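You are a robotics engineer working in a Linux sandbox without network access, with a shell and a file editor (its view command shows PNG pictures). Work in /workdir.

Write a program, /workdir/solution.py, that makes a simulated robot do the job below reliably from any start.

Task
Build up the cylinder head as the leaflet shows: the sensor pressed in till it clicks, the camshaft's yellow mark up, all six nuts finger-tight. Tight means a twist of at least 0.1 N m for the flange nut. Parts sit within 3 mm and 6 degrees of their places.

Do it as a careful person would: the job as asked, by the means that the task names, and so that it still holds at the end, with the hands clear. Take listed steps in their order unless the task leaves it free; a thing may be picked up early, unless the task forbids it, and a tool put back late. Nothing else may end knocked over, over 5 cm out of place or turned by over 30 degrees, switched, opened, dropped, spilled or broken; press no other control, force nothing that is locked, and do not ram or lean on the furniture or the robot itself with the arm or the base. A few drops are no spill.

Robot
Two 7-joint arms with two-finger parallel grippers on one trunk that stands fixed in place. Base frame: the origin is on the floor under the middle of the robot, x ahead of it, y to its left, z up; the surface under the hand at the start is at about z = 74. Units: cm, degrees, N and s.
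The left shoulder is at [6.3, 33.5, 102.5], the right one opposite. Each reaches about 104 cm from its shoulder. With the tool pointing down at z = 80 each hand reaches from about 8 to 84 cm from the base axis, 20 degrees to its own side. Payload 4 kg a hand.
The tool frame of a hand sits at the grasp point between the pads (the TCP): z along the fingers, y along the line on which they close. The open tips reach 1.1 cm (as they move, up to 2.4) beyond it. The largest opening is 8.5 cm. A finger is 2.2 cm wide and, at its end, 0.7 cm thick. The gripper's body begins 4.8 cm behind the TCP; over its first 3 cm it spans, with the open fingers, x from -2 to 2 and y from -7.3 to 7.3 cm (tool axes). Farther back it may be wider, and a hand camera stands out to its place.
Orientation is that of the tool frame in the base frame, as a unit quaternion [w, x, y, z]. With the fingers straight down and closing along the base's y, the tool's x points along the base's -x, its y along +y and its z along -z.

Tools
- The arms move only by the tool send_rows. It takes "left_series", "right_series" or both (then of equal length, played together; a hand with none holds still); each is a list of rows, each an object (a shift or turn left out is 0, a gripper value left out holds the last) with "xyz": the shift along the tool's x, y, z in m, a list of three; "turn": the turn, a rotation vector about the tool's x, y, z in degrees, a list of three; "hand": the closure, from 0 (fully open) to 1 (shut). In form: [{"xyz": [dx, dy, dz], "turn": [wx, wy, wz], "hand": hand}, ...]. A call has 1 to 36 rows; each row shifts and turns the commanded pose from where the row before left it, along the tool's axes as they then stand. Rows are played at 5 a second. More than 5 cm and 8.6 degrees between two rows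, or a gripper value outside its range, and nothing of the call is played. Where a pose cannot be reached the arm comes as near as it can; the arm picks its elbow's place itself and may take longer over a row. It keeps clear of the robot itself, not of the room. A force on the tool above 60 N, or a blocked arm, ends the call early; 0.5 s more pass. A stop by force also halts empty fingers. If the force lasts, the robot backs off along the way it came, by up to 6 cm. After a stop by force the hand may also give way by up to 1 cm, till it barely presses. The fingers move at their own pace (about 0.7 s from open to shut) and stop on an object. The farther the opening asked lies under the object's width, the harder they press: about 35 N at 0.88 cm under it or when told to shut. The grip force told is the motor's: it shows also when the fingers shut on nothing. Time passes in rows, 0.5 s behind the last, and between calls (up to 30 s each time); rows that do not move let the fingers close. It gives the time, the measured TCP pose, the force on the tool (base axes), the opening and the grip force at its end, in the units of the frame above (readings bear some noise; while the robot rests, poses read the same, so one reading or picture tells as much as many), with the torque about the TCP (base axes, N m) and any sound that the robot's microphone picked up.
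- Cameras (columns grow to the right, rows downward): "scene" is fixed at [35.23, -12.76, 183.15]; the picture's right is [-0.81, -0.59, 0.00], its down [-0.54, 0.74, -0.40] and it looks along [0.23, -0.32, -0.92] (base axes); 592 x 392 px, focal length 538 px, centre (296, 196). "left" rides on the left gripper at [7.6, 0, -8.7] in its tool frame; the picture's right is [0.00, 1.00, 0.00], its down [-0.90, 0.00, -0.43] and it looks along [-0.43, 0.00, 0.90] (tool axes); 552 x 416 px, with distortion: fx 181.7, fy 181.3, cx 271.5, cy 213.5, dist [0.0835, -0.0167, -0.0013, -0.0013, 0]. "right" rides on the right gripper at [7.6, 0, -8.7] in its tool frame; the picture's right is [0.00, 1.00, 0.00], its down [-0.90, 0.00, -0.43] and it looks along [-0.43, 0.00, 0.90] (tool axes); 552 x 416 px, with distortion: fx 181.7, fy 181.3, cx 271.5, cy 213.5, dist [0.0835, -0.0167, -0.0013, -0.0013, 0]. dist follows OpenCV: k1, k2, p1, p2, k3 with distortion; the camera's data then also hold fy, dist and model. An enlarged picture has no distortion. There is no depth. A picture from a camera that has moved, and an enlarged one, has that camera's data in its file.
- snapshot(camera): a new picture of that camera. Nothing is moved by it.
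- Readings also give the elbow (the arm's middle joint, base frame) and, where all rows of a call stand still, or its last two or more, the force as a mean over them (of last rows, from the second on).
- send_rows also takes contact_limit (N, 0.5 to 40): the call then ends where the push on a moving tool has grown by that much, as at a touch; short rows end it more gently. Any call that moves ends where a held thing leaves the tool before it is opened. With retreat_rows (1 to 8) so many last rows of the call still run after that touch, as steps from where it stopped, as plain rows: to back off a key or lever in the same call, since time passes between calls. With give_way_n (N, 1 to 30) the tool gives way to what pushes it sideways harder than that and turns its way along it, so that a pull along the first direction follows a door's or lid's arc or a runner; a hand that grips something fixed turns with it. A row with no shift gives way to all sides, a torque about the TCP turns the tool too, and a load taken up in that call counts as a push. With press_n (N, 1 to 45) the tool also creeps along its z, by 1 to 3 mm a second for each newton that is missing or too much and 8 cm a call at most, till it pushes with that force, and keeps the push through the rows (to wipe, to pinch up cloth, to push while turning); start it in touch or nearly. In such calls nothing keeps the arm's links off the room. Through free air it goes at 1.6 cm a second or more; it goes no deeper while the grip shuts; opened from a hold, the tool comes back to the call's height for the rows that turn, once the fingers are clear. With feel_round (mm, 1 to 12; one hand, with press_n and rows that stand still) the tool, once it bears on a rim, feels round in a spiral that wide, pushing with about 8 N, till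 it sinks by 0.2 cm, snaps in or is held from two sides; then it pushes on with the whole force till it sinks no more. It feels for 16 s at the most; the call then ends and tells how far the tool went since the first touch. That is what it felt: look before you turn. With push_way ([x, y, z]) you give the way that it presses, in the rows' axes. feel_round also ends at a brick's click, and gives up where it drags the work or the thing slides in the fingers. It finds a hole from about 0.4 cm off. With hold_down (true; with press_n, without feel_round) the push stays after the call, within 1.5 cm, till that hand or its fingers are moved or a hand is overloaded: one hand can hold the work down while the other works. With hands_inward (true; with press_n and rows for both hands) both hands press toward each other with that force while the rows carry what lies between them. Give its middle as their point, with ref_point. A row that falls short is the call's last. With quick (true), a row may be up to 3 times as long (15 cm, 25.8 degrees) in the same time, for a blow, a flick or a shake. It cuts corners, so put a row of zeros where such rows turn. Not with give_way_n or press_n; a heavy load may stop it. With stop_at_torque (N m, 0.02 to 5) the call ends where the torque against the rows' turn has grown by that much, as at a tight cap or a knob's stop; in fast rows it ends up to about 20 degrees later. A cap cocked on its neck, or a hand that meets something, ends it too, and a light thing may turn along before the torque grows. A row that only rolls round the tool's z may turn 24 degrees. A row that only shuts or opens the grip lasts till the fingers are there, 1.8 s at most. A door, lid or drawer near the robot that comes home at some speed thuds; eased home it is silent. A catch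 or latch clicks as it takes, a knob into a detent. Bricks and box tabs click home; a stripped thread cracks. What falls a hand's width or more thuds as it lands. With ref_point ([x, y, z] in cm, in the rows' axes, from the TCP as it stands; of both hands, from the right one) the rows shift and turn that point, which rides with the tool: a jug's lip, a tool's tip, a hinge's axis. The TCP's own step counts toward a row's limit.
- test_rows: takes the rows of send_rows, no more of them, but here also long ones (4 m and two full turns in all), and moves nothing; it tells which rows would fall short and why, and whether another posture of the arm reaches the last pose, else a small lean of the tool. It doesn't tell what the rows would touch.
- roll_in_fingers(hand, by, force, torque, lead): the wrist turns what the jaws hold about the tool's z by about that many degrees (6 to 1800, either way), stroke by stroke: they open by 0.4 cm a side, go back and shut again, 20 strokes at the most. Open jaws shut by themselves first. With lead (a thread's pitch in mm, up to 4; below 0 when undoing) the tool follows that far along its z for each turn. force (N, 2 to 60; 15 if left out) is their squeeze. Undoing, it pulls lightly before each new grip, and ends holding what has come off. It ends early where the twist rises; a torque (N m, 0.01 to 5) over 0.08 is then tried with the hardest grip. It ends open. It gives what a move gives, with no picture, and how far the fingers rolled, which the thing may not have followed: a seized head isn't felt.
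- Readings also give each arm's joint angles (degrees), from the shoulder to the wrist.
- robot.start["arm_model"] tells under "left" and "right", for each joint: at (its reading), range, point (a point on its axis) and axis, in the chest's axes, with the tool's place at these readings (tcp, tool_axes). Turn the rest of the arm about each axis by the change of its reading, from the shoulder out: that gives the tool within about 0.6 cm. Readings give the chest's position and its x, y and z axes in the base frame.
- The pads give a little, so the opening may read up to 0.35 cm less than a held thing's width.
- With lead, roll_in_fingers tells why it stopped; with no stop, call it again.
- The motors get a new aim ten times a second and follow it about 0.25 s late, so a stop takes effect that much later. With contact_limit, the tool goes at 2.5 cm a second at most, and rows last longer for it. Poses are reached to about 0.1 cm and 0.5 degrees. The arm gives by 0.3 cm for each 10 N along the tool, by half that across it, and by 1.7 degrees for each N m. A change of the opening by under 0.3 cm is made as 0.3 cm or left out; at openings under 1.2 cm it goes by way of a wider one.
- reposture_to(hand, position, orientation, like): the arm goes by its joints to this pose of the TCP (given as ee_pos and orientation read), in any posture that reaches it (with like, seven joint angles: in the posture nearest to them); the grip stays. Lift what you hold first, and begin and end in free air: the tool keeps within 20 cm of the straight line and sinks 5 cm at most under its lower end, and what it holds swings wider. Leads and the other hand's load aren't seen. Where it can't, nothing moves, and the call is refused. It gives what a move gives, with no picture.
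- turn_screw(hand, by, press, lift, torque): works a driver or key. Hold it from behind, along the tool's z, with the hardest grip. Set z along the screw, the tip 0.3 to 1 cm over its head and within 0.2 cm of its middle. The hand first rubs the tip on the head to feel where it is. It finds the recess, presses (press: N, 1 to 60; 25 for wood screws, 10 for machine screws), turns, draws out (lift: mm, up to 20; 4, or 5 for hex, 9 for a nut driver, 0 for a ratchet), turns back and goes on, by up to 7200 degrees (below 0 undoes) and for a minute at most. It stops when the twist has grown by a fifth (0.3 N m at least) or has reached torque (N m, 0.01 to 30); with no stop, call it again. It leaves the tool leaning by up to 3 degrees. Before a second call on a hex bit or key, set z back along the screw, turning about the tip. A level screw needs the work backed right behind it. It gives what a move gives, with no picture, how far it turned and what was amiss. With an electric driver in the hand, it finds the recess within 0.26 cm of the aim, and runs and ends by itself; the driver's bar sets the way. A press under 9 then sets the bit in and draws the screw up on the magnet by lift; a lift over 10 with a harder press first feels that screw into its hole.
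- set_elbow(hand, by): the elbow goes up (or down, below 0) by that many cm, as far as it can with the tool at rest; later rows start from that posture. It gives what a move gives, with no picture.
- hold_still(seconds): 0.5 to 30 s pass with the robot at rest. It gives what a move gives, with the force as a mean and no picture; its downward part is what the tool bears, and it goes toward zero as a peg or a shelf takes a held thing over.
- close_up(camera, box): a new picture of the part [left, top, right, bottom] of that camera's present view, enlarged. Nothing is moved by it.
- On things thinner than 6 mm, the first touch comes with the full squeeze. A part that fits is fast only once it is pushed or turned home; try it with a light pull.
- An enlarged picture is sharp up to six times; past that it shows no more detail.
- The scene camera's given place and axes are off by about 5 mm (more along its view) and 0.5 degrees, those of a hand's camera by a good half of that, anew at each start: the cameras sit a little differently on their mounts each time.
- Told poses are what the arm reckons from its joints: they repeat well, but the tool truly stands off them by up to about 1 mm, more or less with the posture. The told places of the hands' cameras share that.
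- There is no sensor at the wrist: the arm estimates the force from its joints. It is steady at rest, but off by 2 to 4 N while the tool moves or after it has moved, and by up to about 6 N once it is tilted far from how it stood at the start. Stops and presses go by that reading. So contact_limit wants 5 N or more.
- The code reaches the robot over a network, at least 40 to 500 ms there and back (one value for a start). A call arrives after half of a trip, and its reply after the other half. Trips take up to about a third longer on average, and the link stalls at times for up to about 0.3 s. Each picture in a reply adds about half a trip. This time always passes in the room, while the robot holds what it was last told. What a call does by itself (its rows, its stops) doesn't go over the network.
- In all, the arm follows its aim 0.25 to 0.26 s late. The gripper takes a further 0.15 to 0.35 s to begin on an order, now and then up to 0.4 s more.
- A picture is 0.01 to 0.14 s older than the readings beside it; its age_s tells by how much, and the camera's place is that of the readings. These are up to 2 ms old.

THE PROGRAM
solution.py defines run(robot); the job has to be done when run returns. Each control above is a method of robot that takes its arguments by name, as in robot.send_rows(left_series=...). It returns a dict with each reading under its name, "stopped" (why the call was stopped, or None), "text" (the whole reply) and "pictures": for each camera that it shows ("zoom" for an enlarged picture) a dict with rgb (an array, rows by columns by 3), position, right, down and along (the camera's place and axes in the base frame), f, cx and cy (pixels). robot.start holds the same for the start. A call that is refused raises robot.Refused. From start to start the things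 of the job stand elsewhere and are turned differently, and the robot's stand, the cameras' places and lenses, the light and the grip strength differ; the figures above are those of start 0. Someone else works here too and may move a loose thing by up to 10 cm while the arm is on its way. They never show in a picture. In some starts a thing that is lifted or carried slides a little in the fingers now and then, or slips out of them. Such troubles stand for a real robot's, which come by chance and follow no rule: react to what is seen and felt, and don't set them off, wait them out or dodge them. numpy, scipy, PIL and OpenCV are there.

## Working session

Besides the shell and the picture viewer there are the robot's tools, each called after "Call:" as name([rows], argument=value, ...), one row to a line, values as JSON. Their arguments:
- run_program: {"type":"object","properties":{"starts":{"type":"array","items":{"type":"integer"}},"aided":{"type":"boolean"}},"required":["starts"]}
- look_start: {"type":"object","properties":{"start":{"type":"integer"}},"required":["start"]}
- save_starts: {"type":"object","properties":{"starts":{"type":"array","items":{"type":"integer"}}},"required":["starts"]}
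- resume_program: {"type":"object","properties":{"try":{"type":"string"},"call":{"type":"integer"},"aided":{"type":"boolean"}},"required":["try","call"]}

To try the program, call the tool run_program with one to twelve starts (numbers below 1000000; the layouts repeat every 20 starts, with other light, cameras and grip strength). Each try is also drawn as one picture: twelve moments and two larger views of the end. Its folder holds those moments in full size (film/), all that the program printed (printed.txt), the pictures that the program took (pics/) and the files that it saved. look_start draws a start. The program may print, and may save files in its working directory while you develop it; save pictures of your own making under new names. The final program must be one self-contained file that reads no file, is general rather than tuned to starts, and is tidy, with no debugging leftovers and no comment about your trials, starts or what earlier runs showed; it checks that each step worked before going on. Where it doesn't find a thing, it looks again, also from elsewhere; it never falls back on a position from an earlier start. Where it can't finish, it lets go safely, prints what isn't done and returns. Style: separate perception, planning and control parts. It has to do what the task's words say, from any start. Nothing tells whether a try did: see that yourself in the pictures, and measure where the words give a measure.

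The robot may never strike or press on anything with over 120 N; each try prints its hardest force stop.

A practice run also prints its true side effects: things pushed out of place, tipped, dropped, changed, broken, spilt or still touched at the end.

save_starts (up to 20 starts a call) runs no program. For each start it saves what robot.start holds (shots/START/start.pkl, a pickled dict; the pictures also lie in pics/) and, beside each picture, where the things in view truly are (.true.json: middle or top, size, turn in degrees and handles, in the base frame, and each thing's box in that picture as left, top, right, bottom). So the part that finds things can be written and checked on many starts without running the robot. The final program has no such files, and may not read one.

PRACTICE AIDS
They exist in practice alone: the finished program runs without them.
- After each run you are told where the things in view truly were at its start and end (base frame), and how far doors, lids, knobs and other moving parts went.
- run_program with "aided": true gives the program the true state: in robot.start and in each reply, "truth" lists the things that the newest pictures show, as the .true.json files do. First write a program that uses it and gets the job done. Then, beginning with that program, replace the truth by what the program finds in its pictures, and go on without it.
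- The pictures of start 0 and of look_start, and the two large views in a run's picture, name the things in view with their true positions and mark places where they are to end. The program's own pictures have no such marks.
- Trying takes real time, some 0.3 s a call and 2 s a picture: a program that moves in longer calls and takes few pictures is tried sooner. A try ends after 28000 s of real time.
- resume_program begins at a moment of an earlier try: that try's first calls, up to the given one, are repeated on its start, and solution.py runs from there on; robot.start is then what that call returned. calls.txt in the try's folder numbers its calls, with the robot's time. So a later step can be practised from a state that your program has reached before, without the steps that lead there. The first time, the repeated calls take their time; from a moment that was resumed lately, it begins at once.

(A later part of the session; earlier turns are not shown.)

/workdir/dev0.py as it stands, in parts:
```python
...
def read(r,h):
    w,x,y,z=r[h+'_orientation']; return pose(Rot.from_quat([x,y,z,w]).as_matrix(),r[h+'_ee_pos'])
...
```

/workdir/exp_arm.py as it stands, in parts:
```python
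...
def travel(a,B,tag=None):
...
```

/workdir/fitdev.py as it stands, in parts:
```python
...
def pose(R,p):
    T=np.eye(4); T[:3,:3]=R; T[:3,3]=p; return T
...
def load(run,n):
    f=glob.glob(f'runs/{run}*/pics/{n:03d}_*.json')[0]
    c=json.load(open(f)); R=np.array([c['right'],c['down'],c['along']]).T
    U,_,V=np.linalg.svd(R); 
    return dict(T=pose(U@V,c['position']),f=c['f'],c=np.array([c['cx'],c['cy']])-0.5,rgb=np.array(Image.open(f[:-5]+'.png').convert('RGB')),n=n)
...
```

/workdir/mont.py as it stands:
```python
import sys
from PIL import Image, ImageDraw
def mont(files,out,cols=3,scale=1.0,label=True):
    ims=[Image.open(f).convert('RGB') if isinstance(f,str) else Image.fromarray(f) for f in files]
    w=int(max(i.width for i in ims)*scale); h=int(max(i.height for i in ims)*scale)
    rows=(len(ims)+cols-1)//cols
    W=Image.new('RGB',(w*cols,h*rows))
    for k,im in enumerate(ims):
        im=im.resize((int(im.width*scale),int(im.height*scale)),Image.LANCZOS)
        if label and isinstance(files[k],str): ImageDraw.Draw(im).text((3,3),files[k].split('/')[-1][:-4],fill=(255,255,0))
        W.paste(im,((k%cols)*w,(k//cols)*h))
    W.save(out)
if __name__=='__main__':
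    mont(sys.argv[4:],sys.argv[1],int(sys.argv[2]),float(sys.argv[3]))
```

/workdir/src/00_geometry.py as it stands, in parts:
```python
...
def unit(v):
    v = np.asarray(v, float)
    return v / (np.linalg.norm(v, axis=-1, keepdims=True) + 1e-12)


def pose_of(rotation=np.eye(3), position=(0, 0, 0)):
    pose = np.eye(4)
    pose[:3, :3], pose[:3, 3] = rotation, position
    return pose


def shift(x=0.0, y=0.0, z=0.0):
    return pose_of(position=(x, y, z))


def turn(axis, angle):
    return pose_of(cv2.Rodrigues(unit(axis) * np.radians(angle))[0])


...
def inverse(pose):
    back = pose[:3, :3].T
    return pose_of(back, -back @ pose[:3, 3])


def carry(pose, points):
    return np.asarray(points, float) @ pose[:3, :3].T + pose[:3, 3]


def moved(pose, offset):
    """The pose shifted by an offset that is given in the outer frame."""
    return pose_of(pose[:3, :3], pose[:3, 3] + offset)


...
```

View /workdir/v/a.png

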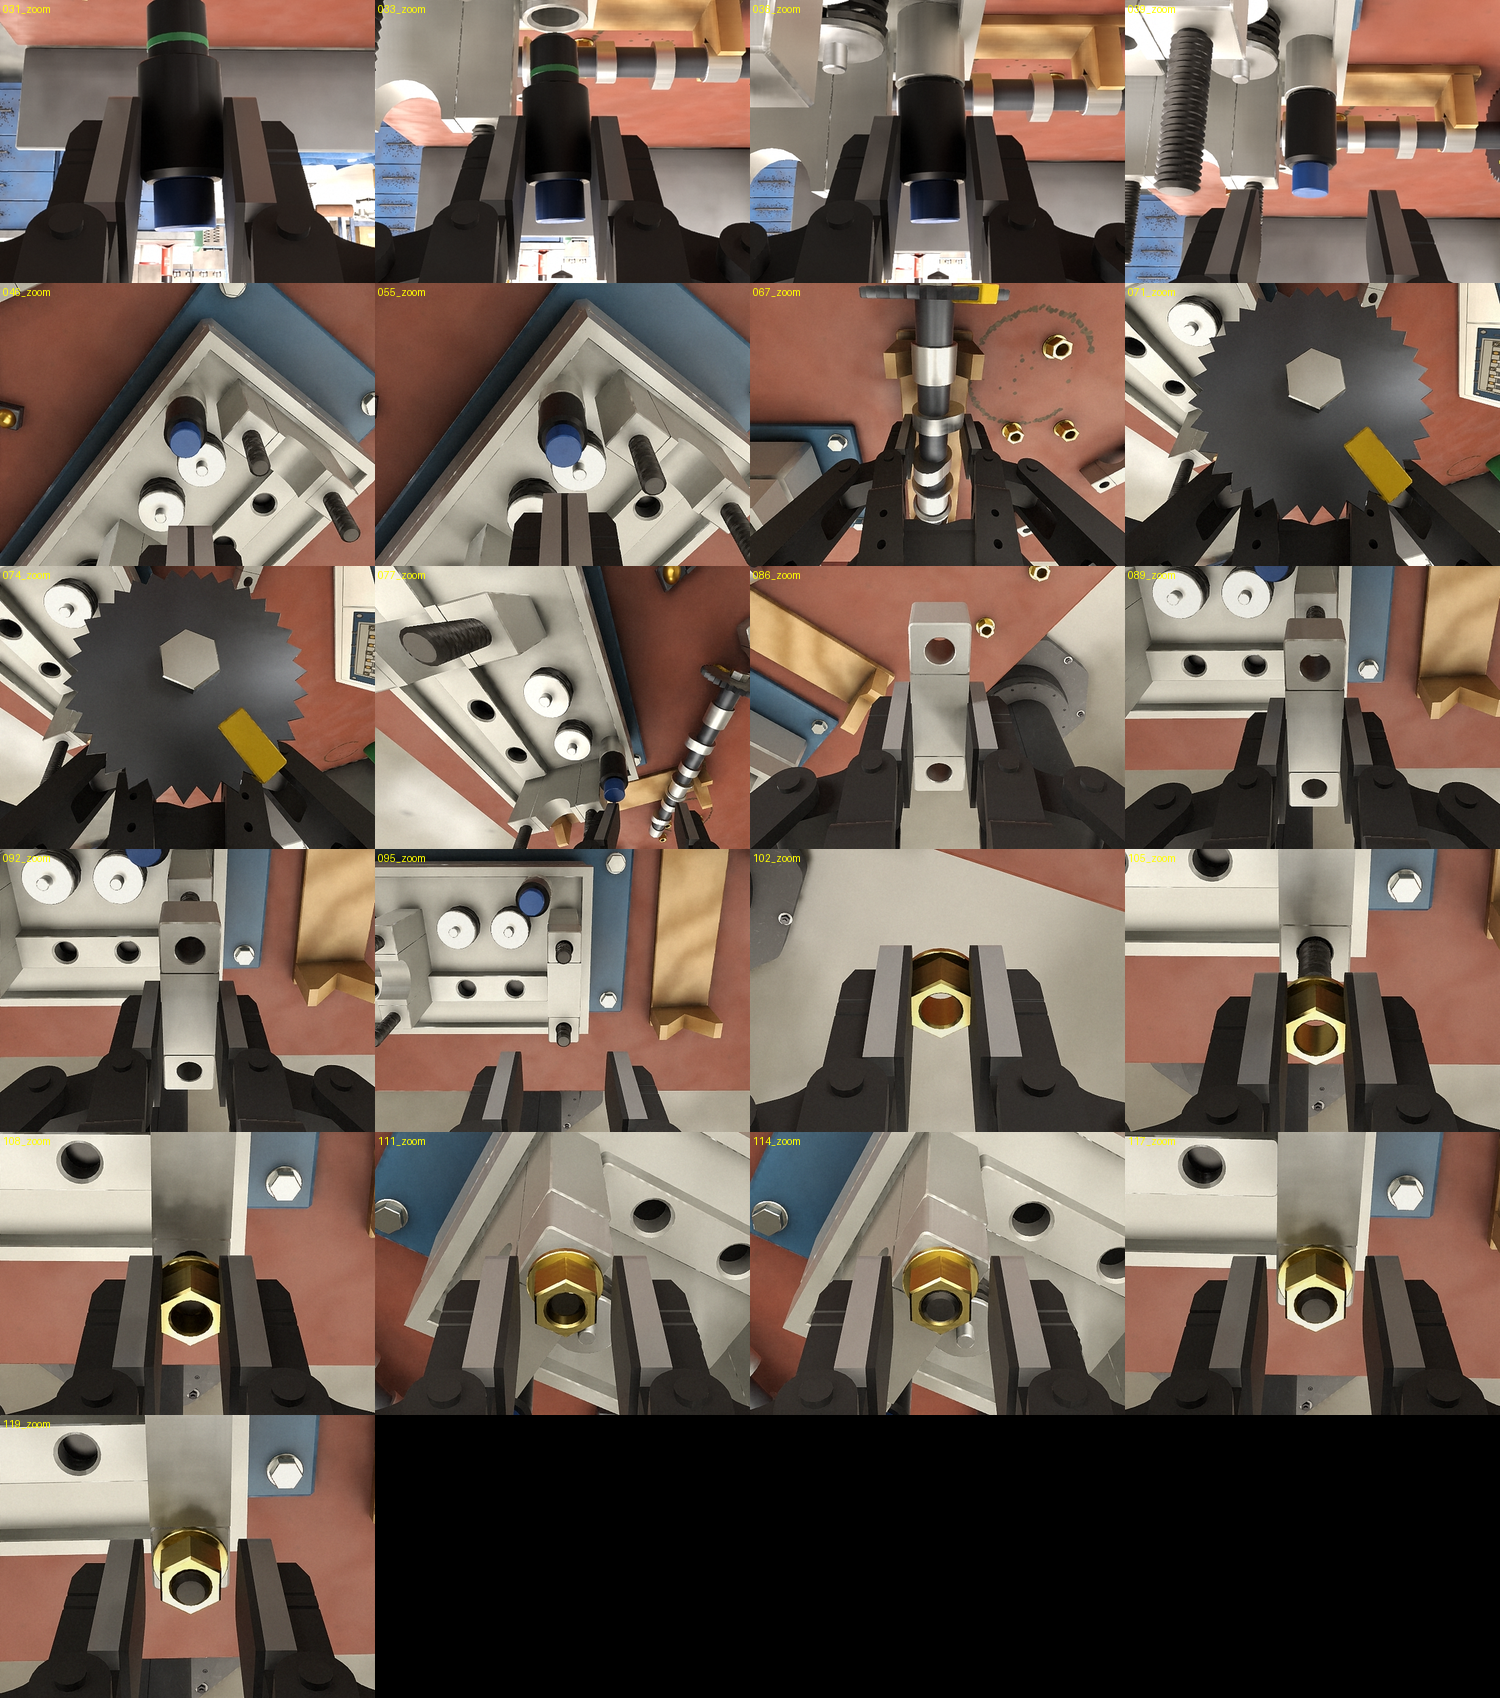

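```bash
cd /workdir
python3 mont.py v/a.png 3 0.95 shots/{0,1,2,4,5,6,7,8,9,10,11,12}/pics/000_scene.png
```

```text
(no output)
```

View /workdir/v/a.png

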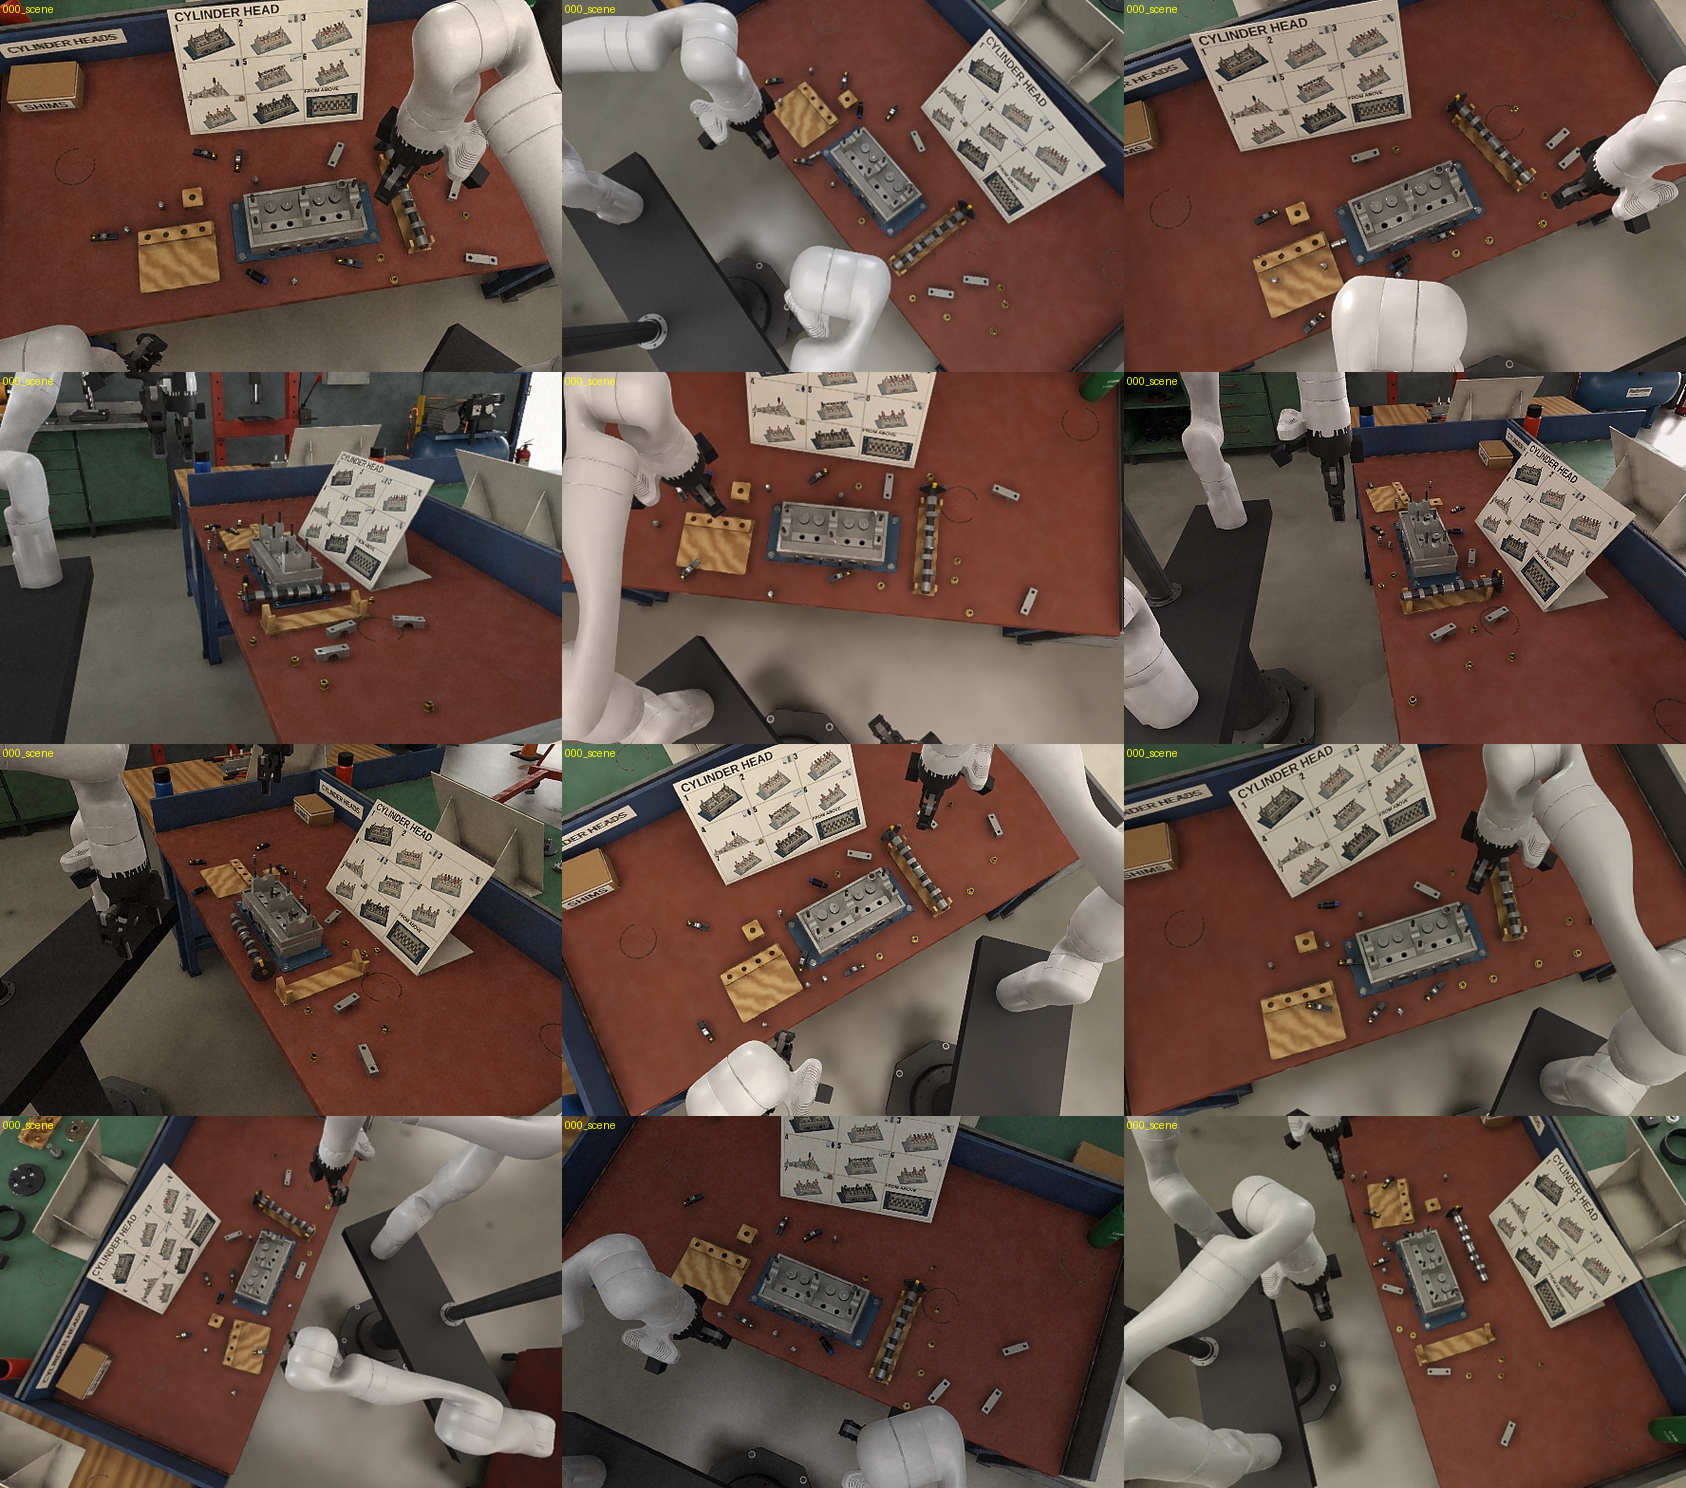

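```bash
cd /workdir && cat > leaf.py <<'EOF'
import numpy as np,cv2,json,sys
from PIL import Image
from scipy.optimize import least_squares
exec(open('src/00_geometry.py').read())
for s in (1,2,4,6,7,10,12,13,15,16,17,18,19):
    c=json.load(open(f'shots/{s}/pics/000_scene.json')); im=np.array(Image.open(f'shots/{s}/pics/000_scene.png').convert('RGB')).astype(float)
    C=pose_of(np.array([c['right'],c['down'],c['along']]).T,c['position'])
    seed={1:(470,110),2:(195,95),4:(385,165),6:(455,185),7:(420,150),10:(165,130),12:(460,130)}.get(s)
    if not seed: continue
    m=((im.min(2)>95)&(im[...,0]-im[...,2]<45)).astype(np.uint8)
    m=cv2.morphologyEx(m,cv2.MORPH_CLOSE,np.ones((3,3)))
    cs,_=cv2.findContours(m,cv2.RETR_EXTERNAL,cv2.CHAIN_APPROX_NONE)
    k=[k for k in cs if cv2.pointPolygonTest(k,seed,False)>0]
    if not k: continue
    q=cv2.approxPolyDP(cv2.convexHull(k[0]),8,True)[:,0].astype(float)+.5
    if len(q)!=4: print(s,len(q)); continue
    best=None
    for r in range(4):
      for fl in(1,-1):
        qq=np.roll(q[::fl],r,0)
        def res(p):
            T=moved(turn(Z,p[2]),[p[0],p[1],74])@turn(X,-p[3]); P=carry(inverse(C)@T,[[-p[4]/2,0,0],[p[4]/2,0,0],[p[4]/2,0,p[5]],[-p[4]/2,0,p[5]]])
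            return (P[:,:2]/P[:,2:]*c['f']+[c['cx'],c['cy']]-qq).ravel()
        o=least_squares(res,[85,0,-90,35,36,30],bounds=([0,-99,-180,5,20,15],[150,99,0,70,60,50]))
        if best is None or o.cost<best.cost: best=o
    print(s,best.x.round(1),round(best.cost,1))
EOF
python3 leaf.py; python3 mont.py v/a.png 3 0.95 runs/006_start3/pics/0{26,27,28,29,34,36,42,43,49,50,52,57}_zoom.png
```

```text
1 [ 89.8 -16.5 -95.2  29.1  41.8  30.4] 0.7
2 5
4 6
6 6
7 5
10 [  74.4  -55.  -142.6   31.    41.8   29.4] 0.0
12 [ 93.9  -5.7 -78.3  43.6  43.9  33.4] 295.7
```

View /workdir/v/a.png

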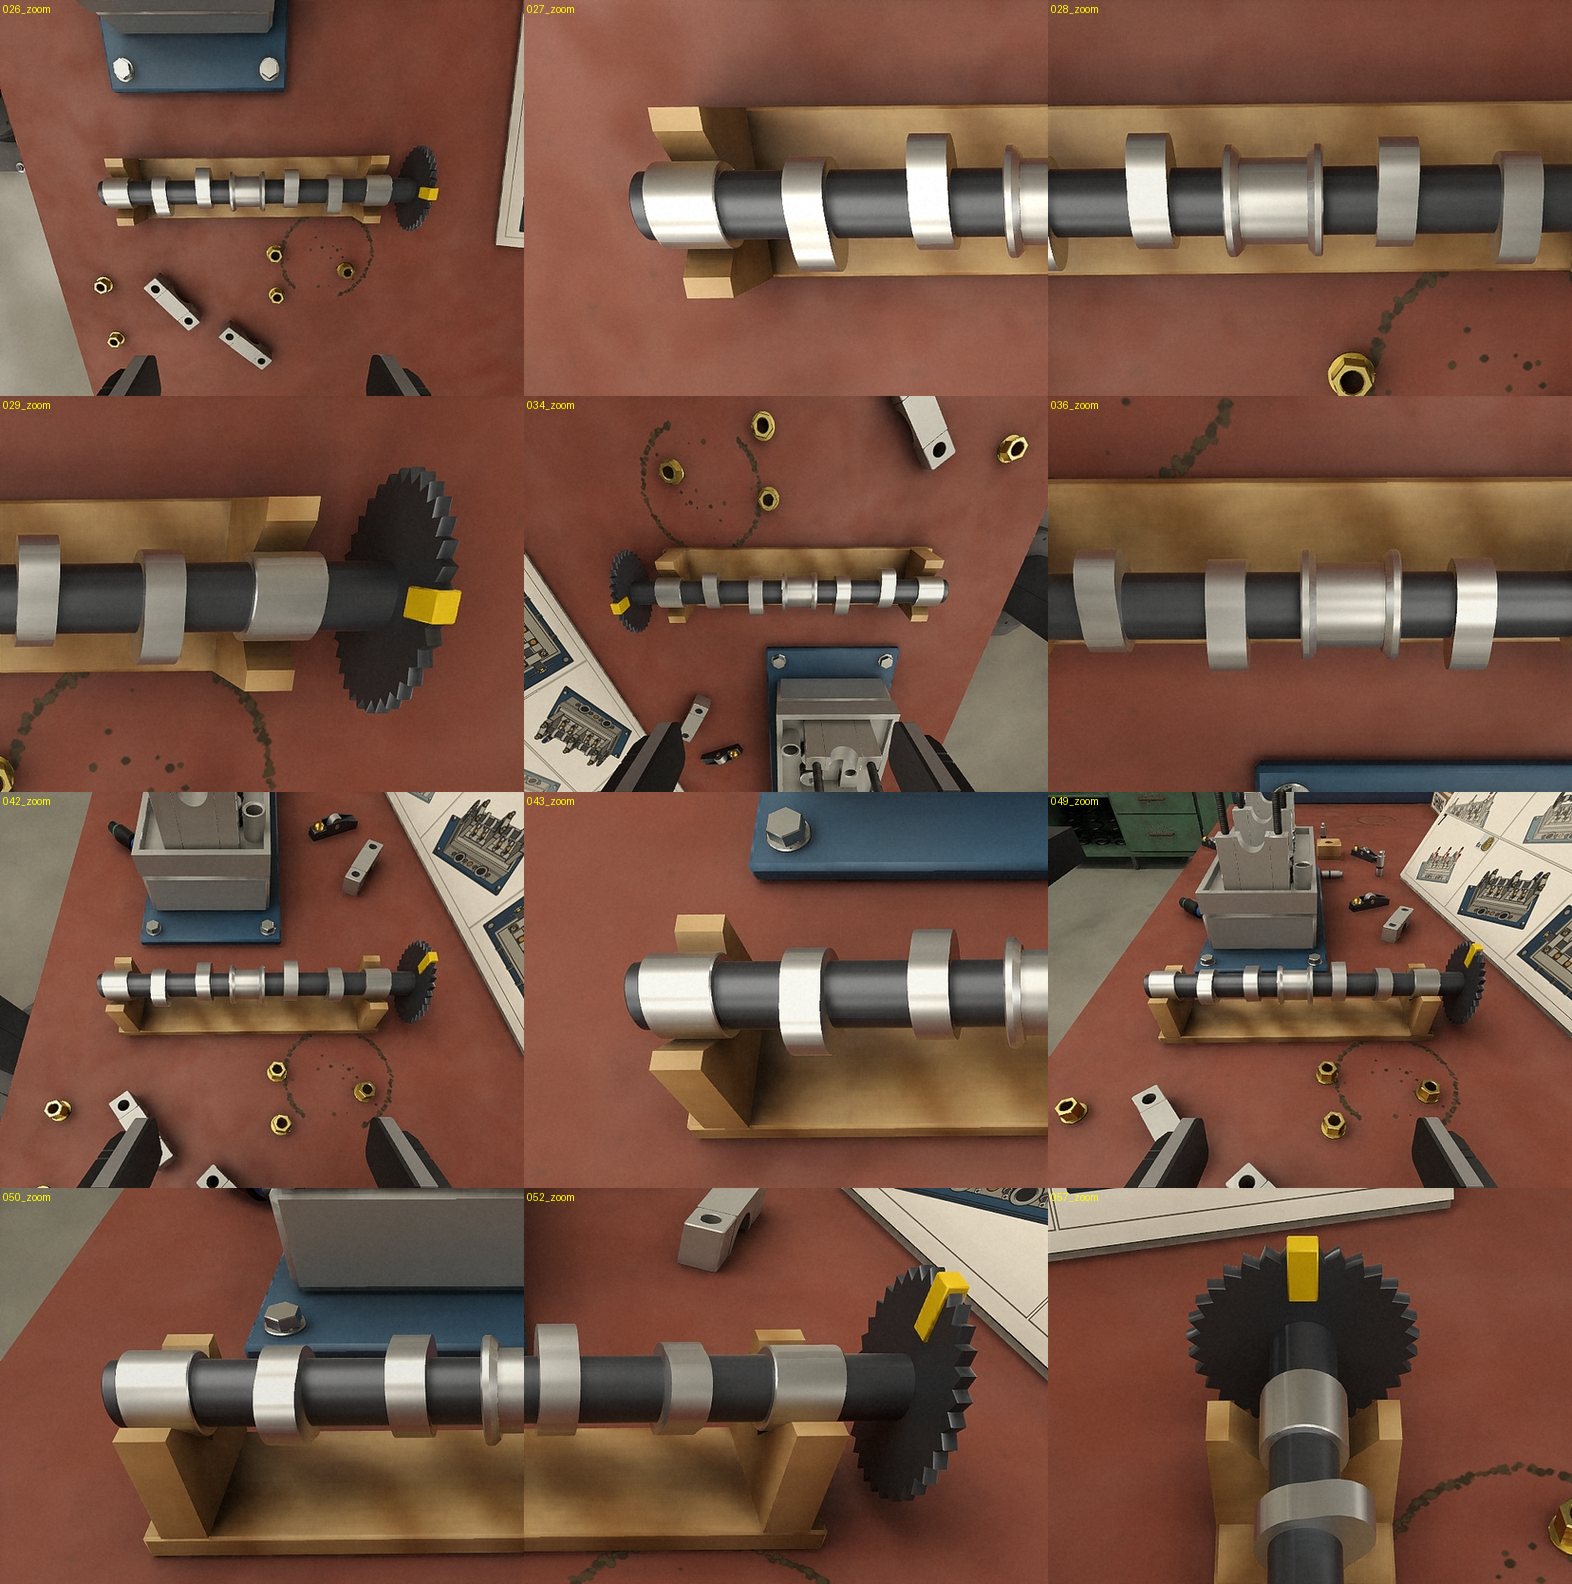

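```bash
cd /workdir && python3 - <<'EOF'
from PIL import Image
import numpy as np
from mont import mont
def crop(f,c,r,s=3):
    im=Image.open(f).convert('RGB'); a=np.array(im.crop((c[0]-r,c[1]-r,c[0]+r,c[1]+r)).resize((500,500),Image.BICUBIC))
    return (255*(a/255.)**.6).astype(np.uint8)
p='runs/006_start3/pics/%03d_zoom.png'; q='runs/009_start3/pics/%03d_zoom.png'
mont([crop(p%71,(276,208),170),crop(p%74,(276,208),170),crop(p%78,(276,208),170),crop(q%35,(395,350),80),crop(q%58,(270,210),130),crop(q%44,(270,200),130),crop(p%23,(276,208),200),crop(p%12,(276,208),120),crop(p%66,(276,208),170)],'v/a.png',3)
EOF
```

```text
(no output)
```

View /workdir/v/a.png

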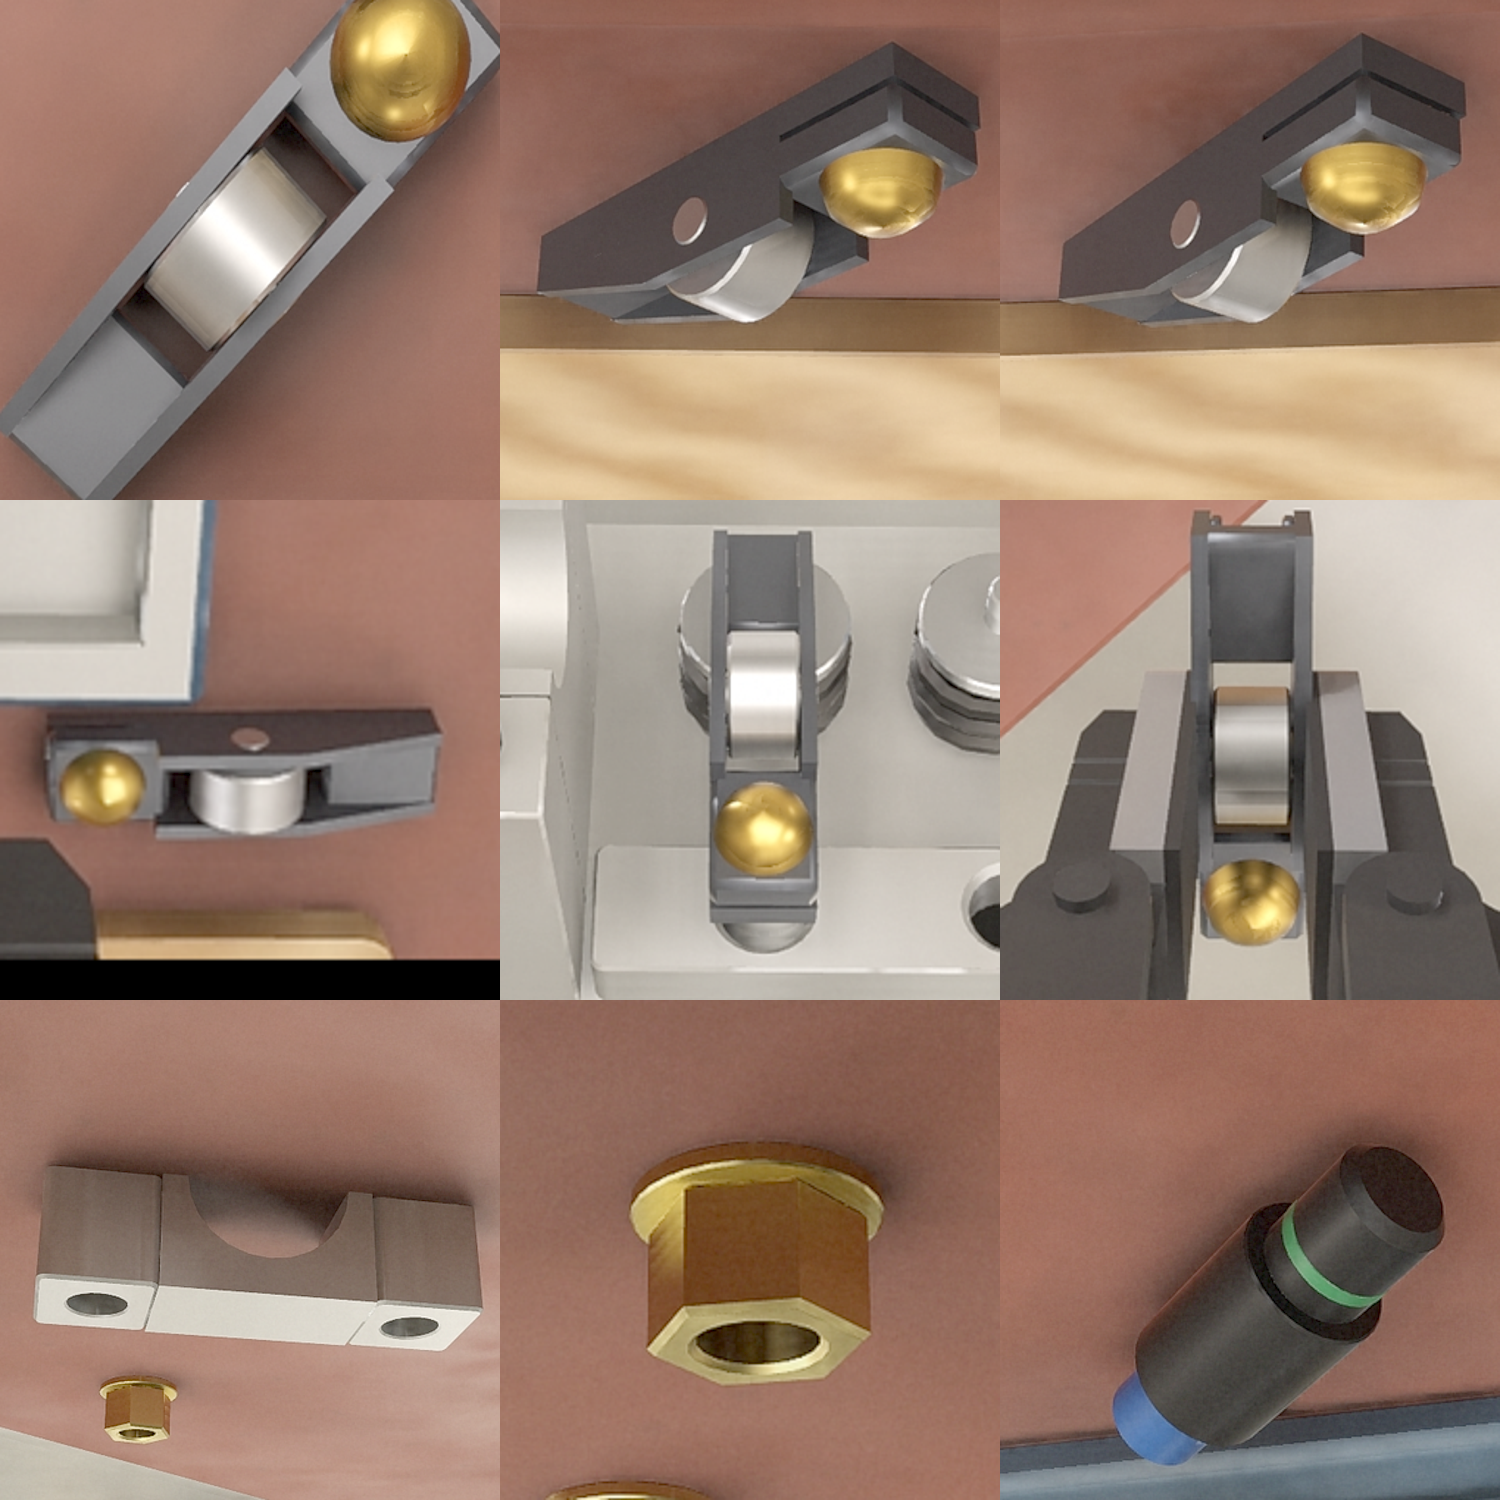

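```bash
cd /workdir && cat > src/10_models.py <<'EOF'


# ======================================================================================
# Models: the shapes of the parts, the fixtures and the gripper
# ======================================================================================
#
# A body is a set of convex prisms and an outline. Each row of an outline is one sample of
# an edge: its point (3), its tangent (3), the radius of the cylinder whose flank it stands
# for (0 for a sharp edge) and how deep it lies sunk in a hole.

MATERIALS = ("bench", "wood", "plate", "alloy", "steel", "dark", "brass", "blue", "paper")
ROUND = 12
NO_EDGES = np.zeros((0, 8))


def lifted(flat, height, axis):
    """Points of a cross-section, put at a height along one of the axes."""
    flat = np.atleast_2d(np.asarray(flat, float))
    return np.roll(np.c_[np.full(len(flat), float(height)), flat], axis, axis=1)


def polygon(sides, radius, centre=(0, 0)):
    angles = 2 * np.pi * np.arange(sides) / sides
    return centre + radius * np.c_[np.cos(angles), np.sin(angles)]


def line(a, b, flank=0.0):
    a, b = np.asarray(a, float), np.asarray(b, float)
    count = int(np.ceil(7 * np.linalg.norm(b - a) ** 0.6))
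    along = (np.arange(count)[:, None] + 0.5) / count
    return np.c_[a + along * (b - a), np.tile([*unit(b - a), flank, 0.0], (count, 1))]


def path(*points):
    return np.vstack([line(a, b) for a, b in zip(points, points[1:])])


def loop(section, height, axis=2):
    points = lifted(section, height, axis)
    return path(*points, points[0])


def ring(radius, height, axis=2, centre=(0, 0), arc=(0, 360), sunk=0.0):
    count = int(np.ceil(30 * radius ** 0.6 * (arc[1] - arc[0]) / 360))
    angles = np.radians(arc[0] + (arc[1] - arc[0]) * (np.arange(count) + 0.5) / count)
    spokes = np.c_[np.cos(angles), np.sin(angles)]
    return np.c_[lifted(centre + radius * spokes, height, axis),
                 lifted(spokes[:, ::-1] * [-1, 1], 0, axis), np.tile([0.0, sunk], (count, 1))]


@dataclass
class Body:
    corners: np.ndarray     # prisms x 2 ROUND x 3
    planes: np.ndarray      # prisms x (ROUND + 2) x 4; inside, normal . point + offset < 0
    materials: np.ndarray
    outline: np.ndarray

    def at(self, pose):
        outline = self.outline.copy()
        outline[:, :3] = carry(pose, outline[:, :3])
        outline[:, 3:6] = outline[:, 3:6] @ pose[:3, :3].T
        return Body(carry(pose, self.corners), self.planes @ inverse(pose), self.materials, outline)

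    def with_edges(self, *edges):
        return Body(self.corners, self.planes, self.materials, np.vstack([self.outline, *edges]))

    def plain(self):
        """The same prisms without an outline."""
        return Body(self.corners, self.planes, self.materials, NO_EDGES)

    def only(self, chosen):
        return Body(self.corners[chosen], self.planes[chosen], self.materials[chosen], NO_EDGES)

    @property
    def points(self):
        return self.corners.reshape(-1, 3)

    def skin(self, spacing):
        """Points that cover the prisms' surfaces."""
        points = []
        for corners in self.corners:
            low, high = corners[:ROUND], corners[ROUND:]
            rim = np.vstack([np.linspace(a, b, int(np.ceil(np.linalg.norm(b - a) / spacing)), False)
                             for a, b in zip(low, np.roll(low, -1, 0))])
            rise = high[0] - low[0]
            points += [rim + part * rise for part in
                       np.linspace(0, 1, int(np.ceil(np.linalg.norm(rise) / spacing / 2)) + 1)]
            inner = (rim[::2] + rim.mean(0)) / 2
            points += [inner, inner + rise]
        return np.vstack(points)

    def crossings(self, starts, directions, shrink=0.0):
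        """How far along each ray it enters and leaves each prism (rays x prisms)."""
        flat = self.planes.reshape(-1, 4).astype(np.float32)
        shape = (-1, *self.planes.shape[:2])
        height = (np.float32(starts) @ flat[:, :3].T + flat[:, 3] + shrink).reshape(shape)
        rate = (np.float32(directions) @ flat[:, :3].T).reshape(shape)
        reach = -height / np.where(np.abs(rate) < 1e-6, np.float32(1e-6), rate)
        enters = rate <= -1e-6
        return np.where(enters, reach, -np.inf).max(2), np.where(enters, np.inf, reach).min(2)


def join(*bodies):
    return Body(*(np.concatenate([getattr(body, name) for body in bodies])
                  for name in ("corners", "planes", "materials", "outline")))


def prism(material, section, low, high, axis=2):
    """A convex cross-section, drawn out along one of the axes."""
    section = np.asarray(section, float)
    sides = np.roll(section, -1, 0) - section
    normals = unit(sides[:, ::-1] * [1, -1])
    normals *= np.sign(np.sum(normals * (section - section.mean(0)), 1))[:, None]
    order = np.minimum(np.arange(ROUND), len(section) - 1)
    walls = np.c_[lifted(normals, 0, axis), -np.sum(normals * section, 1)][order]
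    planes = np.vstack([walls, [*np.eye(3)[axis], -high], [*-np.eye(3)[axis], low]])
    ends = lifted(section, low, axis), lifted(section, high, axis)
    outline = np.vstack([loop(section, low, axis), loop(section, high, axis), *map(line, *ends)])
    return Body(np.vstack([end[order] for end in ends])[None], planes[None],
                np.array([MATERIALS.index(material)]), outline)


def rectangle(a, b):
    return [(a[0], b[0]), (a[1], b[0]), (a[1], b[1]), (a[0], b[1])]


def box(material, x, y, z):
    return prism(material, rectangle(x, y), *z)


def cylinder(material, radius, low, high, axis=2, centre=(0, 0)):
    ends = lifted(centre, low, axis)[0], lifted(centre, high, axis)[0]
    return prism(material, polygon(ROUND, radius, centre), low, high, axis).plain().with_edges(
        ring(radius, low, axis, centre), ring(radius, high, axis, centre),
        line(*ends, radius), line(*ends, -radius))


def bar(material, a, b, radius, across):
    """A link with blunt ends from a to b in the y-z plane."""
    along = unit(np.subtract(b, a)) * radius
    side = along[::-1] * [1, -1]
    section = [a + side, b + side, b + along + side / 2, b + along - side / 2,
               b - side, a - side, a - along - side / 2, a - along + side / 2]
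    return prism(material, section, -across, across, 0).plain()


def both(half):
    return -half, half


# --- The head. Its x runs along the camshaft, its y to the back; z is zero on the bench.

VALVE_X = (-7.0, -3.5, 3.5, 7.0)
TOWER_X = (-10.5, 0.0, 10.5)
BORE_Y, STUD_Y = -2.2, 2.4
BOSS = (8.8, 4.6)
PLATE_TOP, DECK, RAIL_TOP, BOSS_TOP, CAM_AXIS, STUD_TOP = 0.75, 6.2, 7.2, 8.4, 11.3, 14.25


def head_body():
    pieces = [box("plate", (-15.9, 15.5), both(7.2), (0, PLATE_TOP)),
              box("alloy", both(12.4), both(6.0), (PLATE_TOP, DECK)).plain(),
              box("alloy", both(9.35), (-3.2, -1.2), (DECK, RAIL_TOP)),
              cylinder("alloy", 1.0, DECK, BOSS_TOP, centre=BOSS)]
    edges = [loop(rectangle(both(12.4), both(6.0)), 7.0), ring(0.72, BOSS_TOP, centre=BOSS),
             loop(rectangle(both(11.8), both(5.4)), 7.0)]
    for side in (-1, 1):
        pieces += [box("alloy", both(12.4), sorted((5.4 * side, 6.0 * side)), (DECK, 7.0)).plain(),
                   box("alloy", sorted((11.8 * side, 12.4 * side)), both(6.0), (DECK, 7.0)).plain()]
        pieces += [cylinder("alloy", 0.8, PLATE_TOP, 1.5, centre=(x, 5.8 * side)).plain()
                   for x in (-14.5, 14.1)]
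    for x in (-7.9, -2.6, 2.6, 7.9):
        pieces.append(cylinder("dark", 0.4, -7.3, -6.0, 1, (3.45, x)).plain())
    for x in VALVE_X:
        valve = (x, -BORE_Y)
        pieces += [cylinder("dark", 1.15, DECK, 7.7, centre=valve).plain(),
                   cylinder("alloy", 1.25, 7.7, 7.9, centre=valve).plain(),
                   cylinder("alloy", 0.3, 7.9, 8.55, centre=valve).plain()]
        edges += [ring(1.25, 7.9, centre=valve), ring(0.3, 8.55, centre=valve),
                  ring(0.74, RAIL_TOP, centre=(x, BORE_Y)),
                  ring(0.62, RAIL_TOP - 0.2, centre=(x, BORE_Y), sunk=0.4)]
    for x in TOWER_X:
        faces = (x - 0.9, x + 0.9)
        pieces.append(box("alloy", faces, both(3.27), (DECK, CAM_AXIS - 1.225)).plain())
        edges += [ring(1.225, face, 0, (0, CAM_AXIS), arc=(180, 360)) for face in faces]
        for side in (-1, 1):
            post = sorted((1.225 * side, 3.27 * side))
            pieces += [box("alloy", faces, post, (CAM_AXIS - 1.225, CAM_AXIS)).plain(),
                       cylinder("dark", 0.4, CAM_AXIS, STUD_TOP, centre=(x, STUD_Y * side))]
            edges += [loop(rectangle(faces, post), CAM_AXIS)]
            edges += [line((face, 3.27 * side, DECK), (face, 3.27 * side, CAM_AXIS)) for face in faces]
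    return join(*pieces).with_edges(*edges)


def rest_body():
    pieces = [box("wood", both(11.4), both(2.6), (0, 0.6))]
    for x in (-10.5, 10.5):
        for side in (-1, 1):
            jaw = np.array([(0, 0.6), (2.6, 0.6), (2.6, 4.4), (2.0, 4.4), (0, 2.4)]) * (side, 1)
            pieces.append(prism("wood", jaw, x - 0.6, x + 0.6, 0).plain().with_edges(
                *(path(*lifted(jaw[1:], face, 0)) for face in (x - 0.6, x + 0.6)),
                *map(line, lifted(jaw[2:4], x - 0.6, 0), lifted(jaw[2:4], x + 0.6, 0))))
    return join(*pieces)


HEAD = head_body()
REST = rest_body()
REST_AXIS = 4.1
TRAY = join(box("wood", both(8.35), both(6.8), (0, 0.9)),
            box("wood", both(7.85), (3.25, 6.15), (0.9, 2.45)))
BLOCK = box("wood", both(2.1), both(2.1), (0, 2.4)).with_edges(ring(0.75, 2.4))
LEAFLET = box("paper", both(21.0), (0, 0.4), (0.2, 29.9)).at(turn(X, -30))


# --- The parts, each upright as it sits in the head.

def adjuster_body():
    return join(cylinder("steel", 0.6, 0.1, 1.18), cylinder("dark", 0.6, 1.18, 1.475).plain(),
                cylinder("steel", 0.6, 1.475, 2.9), cylinder("steel", 0.45, 2.9, 3.41),
                cylinder("steel", 0.29, 3.41, 3.6).plain()).with_edges(ring(0.29, 3.6))


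def follower_body():
    cheek = [(-1.32, 0), (2.93, 0), (2.93, 0.79), (0.88, 1.37), (-1.32, 1.37)]
    pieces = [box("dark", both(0.7), (-2.93, -1.32), (0, 0.88)).plain(),
              box("dark", both(0.5), (1.2, 2.85), (0.3, 0.72)).plain(),
              cylinder("alloy", 0.84, -0.46, 0.46, 0, (0, 0.885)),
              cylinder("brass", 0.6, 0.88, 1.2, centre=(0, -2.15)).plain(),
              cylinder("brass", 0.38, 1.2, 1.45, centre=(0, -2.15)).plain()]
    edges = [ring(0.6, 1.0, centre=(0, -2.15)), line((-0.5, 1.2, 0.72), (0.5, 1.2, 0.72))]
    edges += [line((-0.7, y, z), (0.7, y, z)) for y, z in ((-2.93, 0), (-2.93, 0.88), (2.9, 0.75))]
    for side in (-1, 1):
        pieces.append(prism("dark", cheek, *sorted((0.5 * side, 0.7 * side)), 0).plain())
        edges += [loop([(-2.93, 0), *cheek[1:], (-1.32, 0.88), (-2.93, 0.88)], 0.7 * side, 0),
                  path(*lifted(cheek[2:], 0.5 * side, 0)), ring(0.3, 0.7 * side, 0, (0, 0.885))]
    return join(*pieces).with_edges(*edges)


def sensor_body():
    return join(cylinder("dark", 0.69, -1.45, 0), cylinder("dark", 0.936, 0, 2.48),
                cylinder("blue", 0.643, 2.48, 3.56), cylinder("dark", 0.555, -1.62, -1.45).plain()
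                ).with_edges(ring(0.555, -1.62), ring(0.69, -0.56), ring(0.69, -0.77))


def camshaft_body():
    pieces = [cylinder("dark", 3.1, -13.85, -13.44, 0).plain(),
              cylinder("alloy", 0.9, -14.4, -13.85, 0).plain(),
              box("brass", (-13.97, -13.37), both(0.4), (1.75, 3.32))]
    bands = [(x - 1.0, x + 1.0, 1.2) for x in TOWER_X] + [(-1.39, -1.18, 1.56), (1.18, 1.39, 1.56)]
    bands += [(x - 0.54, x + 0.54, 1.3) for x in VALVE_X]
    pieces += [cylinder("alloy", radius, low, high, 0) for low, high, radius in bands]
    pieces += [cylinder("alloy", 1.05, x - 0.54, x + 0.54, 0, (0.8 if abs(x) > 5 else -0.8, 0)).plain()
               for x in VALVE_X]
    ends = np.sort([-13.44, 12.0, *np.ravel(np.array(bands)[:, :2])]).reshape(-1, 2)
    pieces += [cylinder("dark", 0.95, low, high, 0) for low, high in ends if high - low > 0.3]
    return join(*pieces)


def cap_body():
    pieces = [box("alloy", both(0.9), span, (low, 1.8)).plain()
              for span, low in (((-3.3, -1.1), 0), (both(1.1), 1.1), ((1.1, 3.3), 0))]
    edges = [loop(rectangle(both(0.9), both(3.3)), 1.8)]
    for side in (-1, 1):
        foot = lifted([(-0.9, 1.225 * side), (-0.9, 3.3 * side), (0.9, 3.3 * side), (0.9, 1.225 * side)], 0, 2)
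        edges += [path(*foot, foot[0]), *(line(corner, corner + 1.8 * Z) for corner in foot[1:3]),
                  ring(1.225, 0.9 * side, 0, arc=(0, 180), sunk=0.3),
                  *(ring(0.46, z, centre=(0, STUD_Y * side)) for z in (0, 1.8))]
    return join(*pieces).with_edges(*edges)


def nut_body():
    return join(cylinder("brass", 0.85, 0, 0.135), prism("brass", polygon(6, 0.75), 0.135, 1.1)
                ).with_edges(*(ring(0.43, z) for z in (0, 1.1)))


# --- The gripper, in the tool frame.

FULL_OPENING = 8.52
PAD_LENGTH, PAD_HALF_WIDTH = 3.75, 1.1
CAMERA_MOUNT = shift(7.66, 0, -8.7) @ turn(Y, -25.48) @ turn(Z, 90)


def fingertip(opening):
    """How far the fingertips reach beyond the TCP."""
    return np.sqrt(5.73 ** 2 - (opening / 2 - 0.55) ** 2) - 3.275


def fingers(opening):
    half, tip = opening / 2, fingertip(opening)
    knuckle = np.array([half + 2.5, tip - 5.05])
    driver = np.array([5.7, -6.55]) + np.array([0.5, -2.15]) * opening / FULL_OPENING
    finger = join(
        box("dark", both(PAD_HALF_WIDTH), (half, half + 0.7), (tip - PAD_LENGTH, tip)),
        prism("dark", [(half + 0.7, tip - 0.65), (half + 1.3, tip - 0.95),
                       (half + 1.4, tip - 4.4), (half + 0.7, tip - 4.4)], -0.7, 0.7, 0),
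        bar("dark", np.array([half + 0.75, tip - 4.4]), knuckle, 0.6, 1.4),
        bar("dark", knuckle, driver, 0.6, 1.4),
        bar("dark", driver, np.array([3.05, -9.0]), 0.6, 1.4),
        bar("dark", np.array([1.3, -7.7]), np.array([half + 0.75, tip - 4.4]), 0.6, 1.9))
    return join(finger, finger.at(turn(Z, 180)))


PALM = join(box("dark", both(3.0), both(3.8), (-10.0, -7.3)), cylinder("dark", 3.9, -14.0, -10.0),
            box("dark", (-5.4, -2.9), both(1.5), (-11.9, -8.3)),
            box("dark", (3.0, 9.8), both(1.3), (-11.5, -8.3)),
            box("dark", (0, 8.0), both(4.7), (-16.7, -13.8)), cylinder("dark", 4.4, -31.0, -14.0)).plain()
EOF
cat > build.sh <<'EOF'
#!/bin/bash
cd /workdir && cat src/*.py > lib.py && python3 -c "import lib" && [ "$1" = sol ] && cp lib.py solution.py
exit 0
EOF
chmod +x build.sh; ./build.sh; python3 -c "
from lib import *
for n,b in dict(head=HEAD,rest=REST,adj=adjuster_body(),fol=follower_body(),sen=sensor_body(),cam=camshaft_body(),cap=cap_body(),nut=nut_body(),f=fingers(3),p=PALM).items(): print(n,len(b.corners),len(b.outline),len(b.skin(.4)),len(b.skin(1.)))
print([fingertip(w) for w in (0,1.2,3,6.6,8.5)])"
```

```text
head 43 2411 7214 2698
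rest 5 636 932 334
adj 5 189 204 180
fol 7 353 464 234
sen 4 288 276 156
cam 24 1530 2540 900
cap 3 298 286 90
nut 2 214 120 54
f 12 516 2078 588
p 6 0 3666 924
[np.float64(2.4285427586720165), np.float64(2.4547818457599244), np.float64(2.375699071796339), np.float64(1.7519672765992822), np.float64(1.100259992274745)]
```

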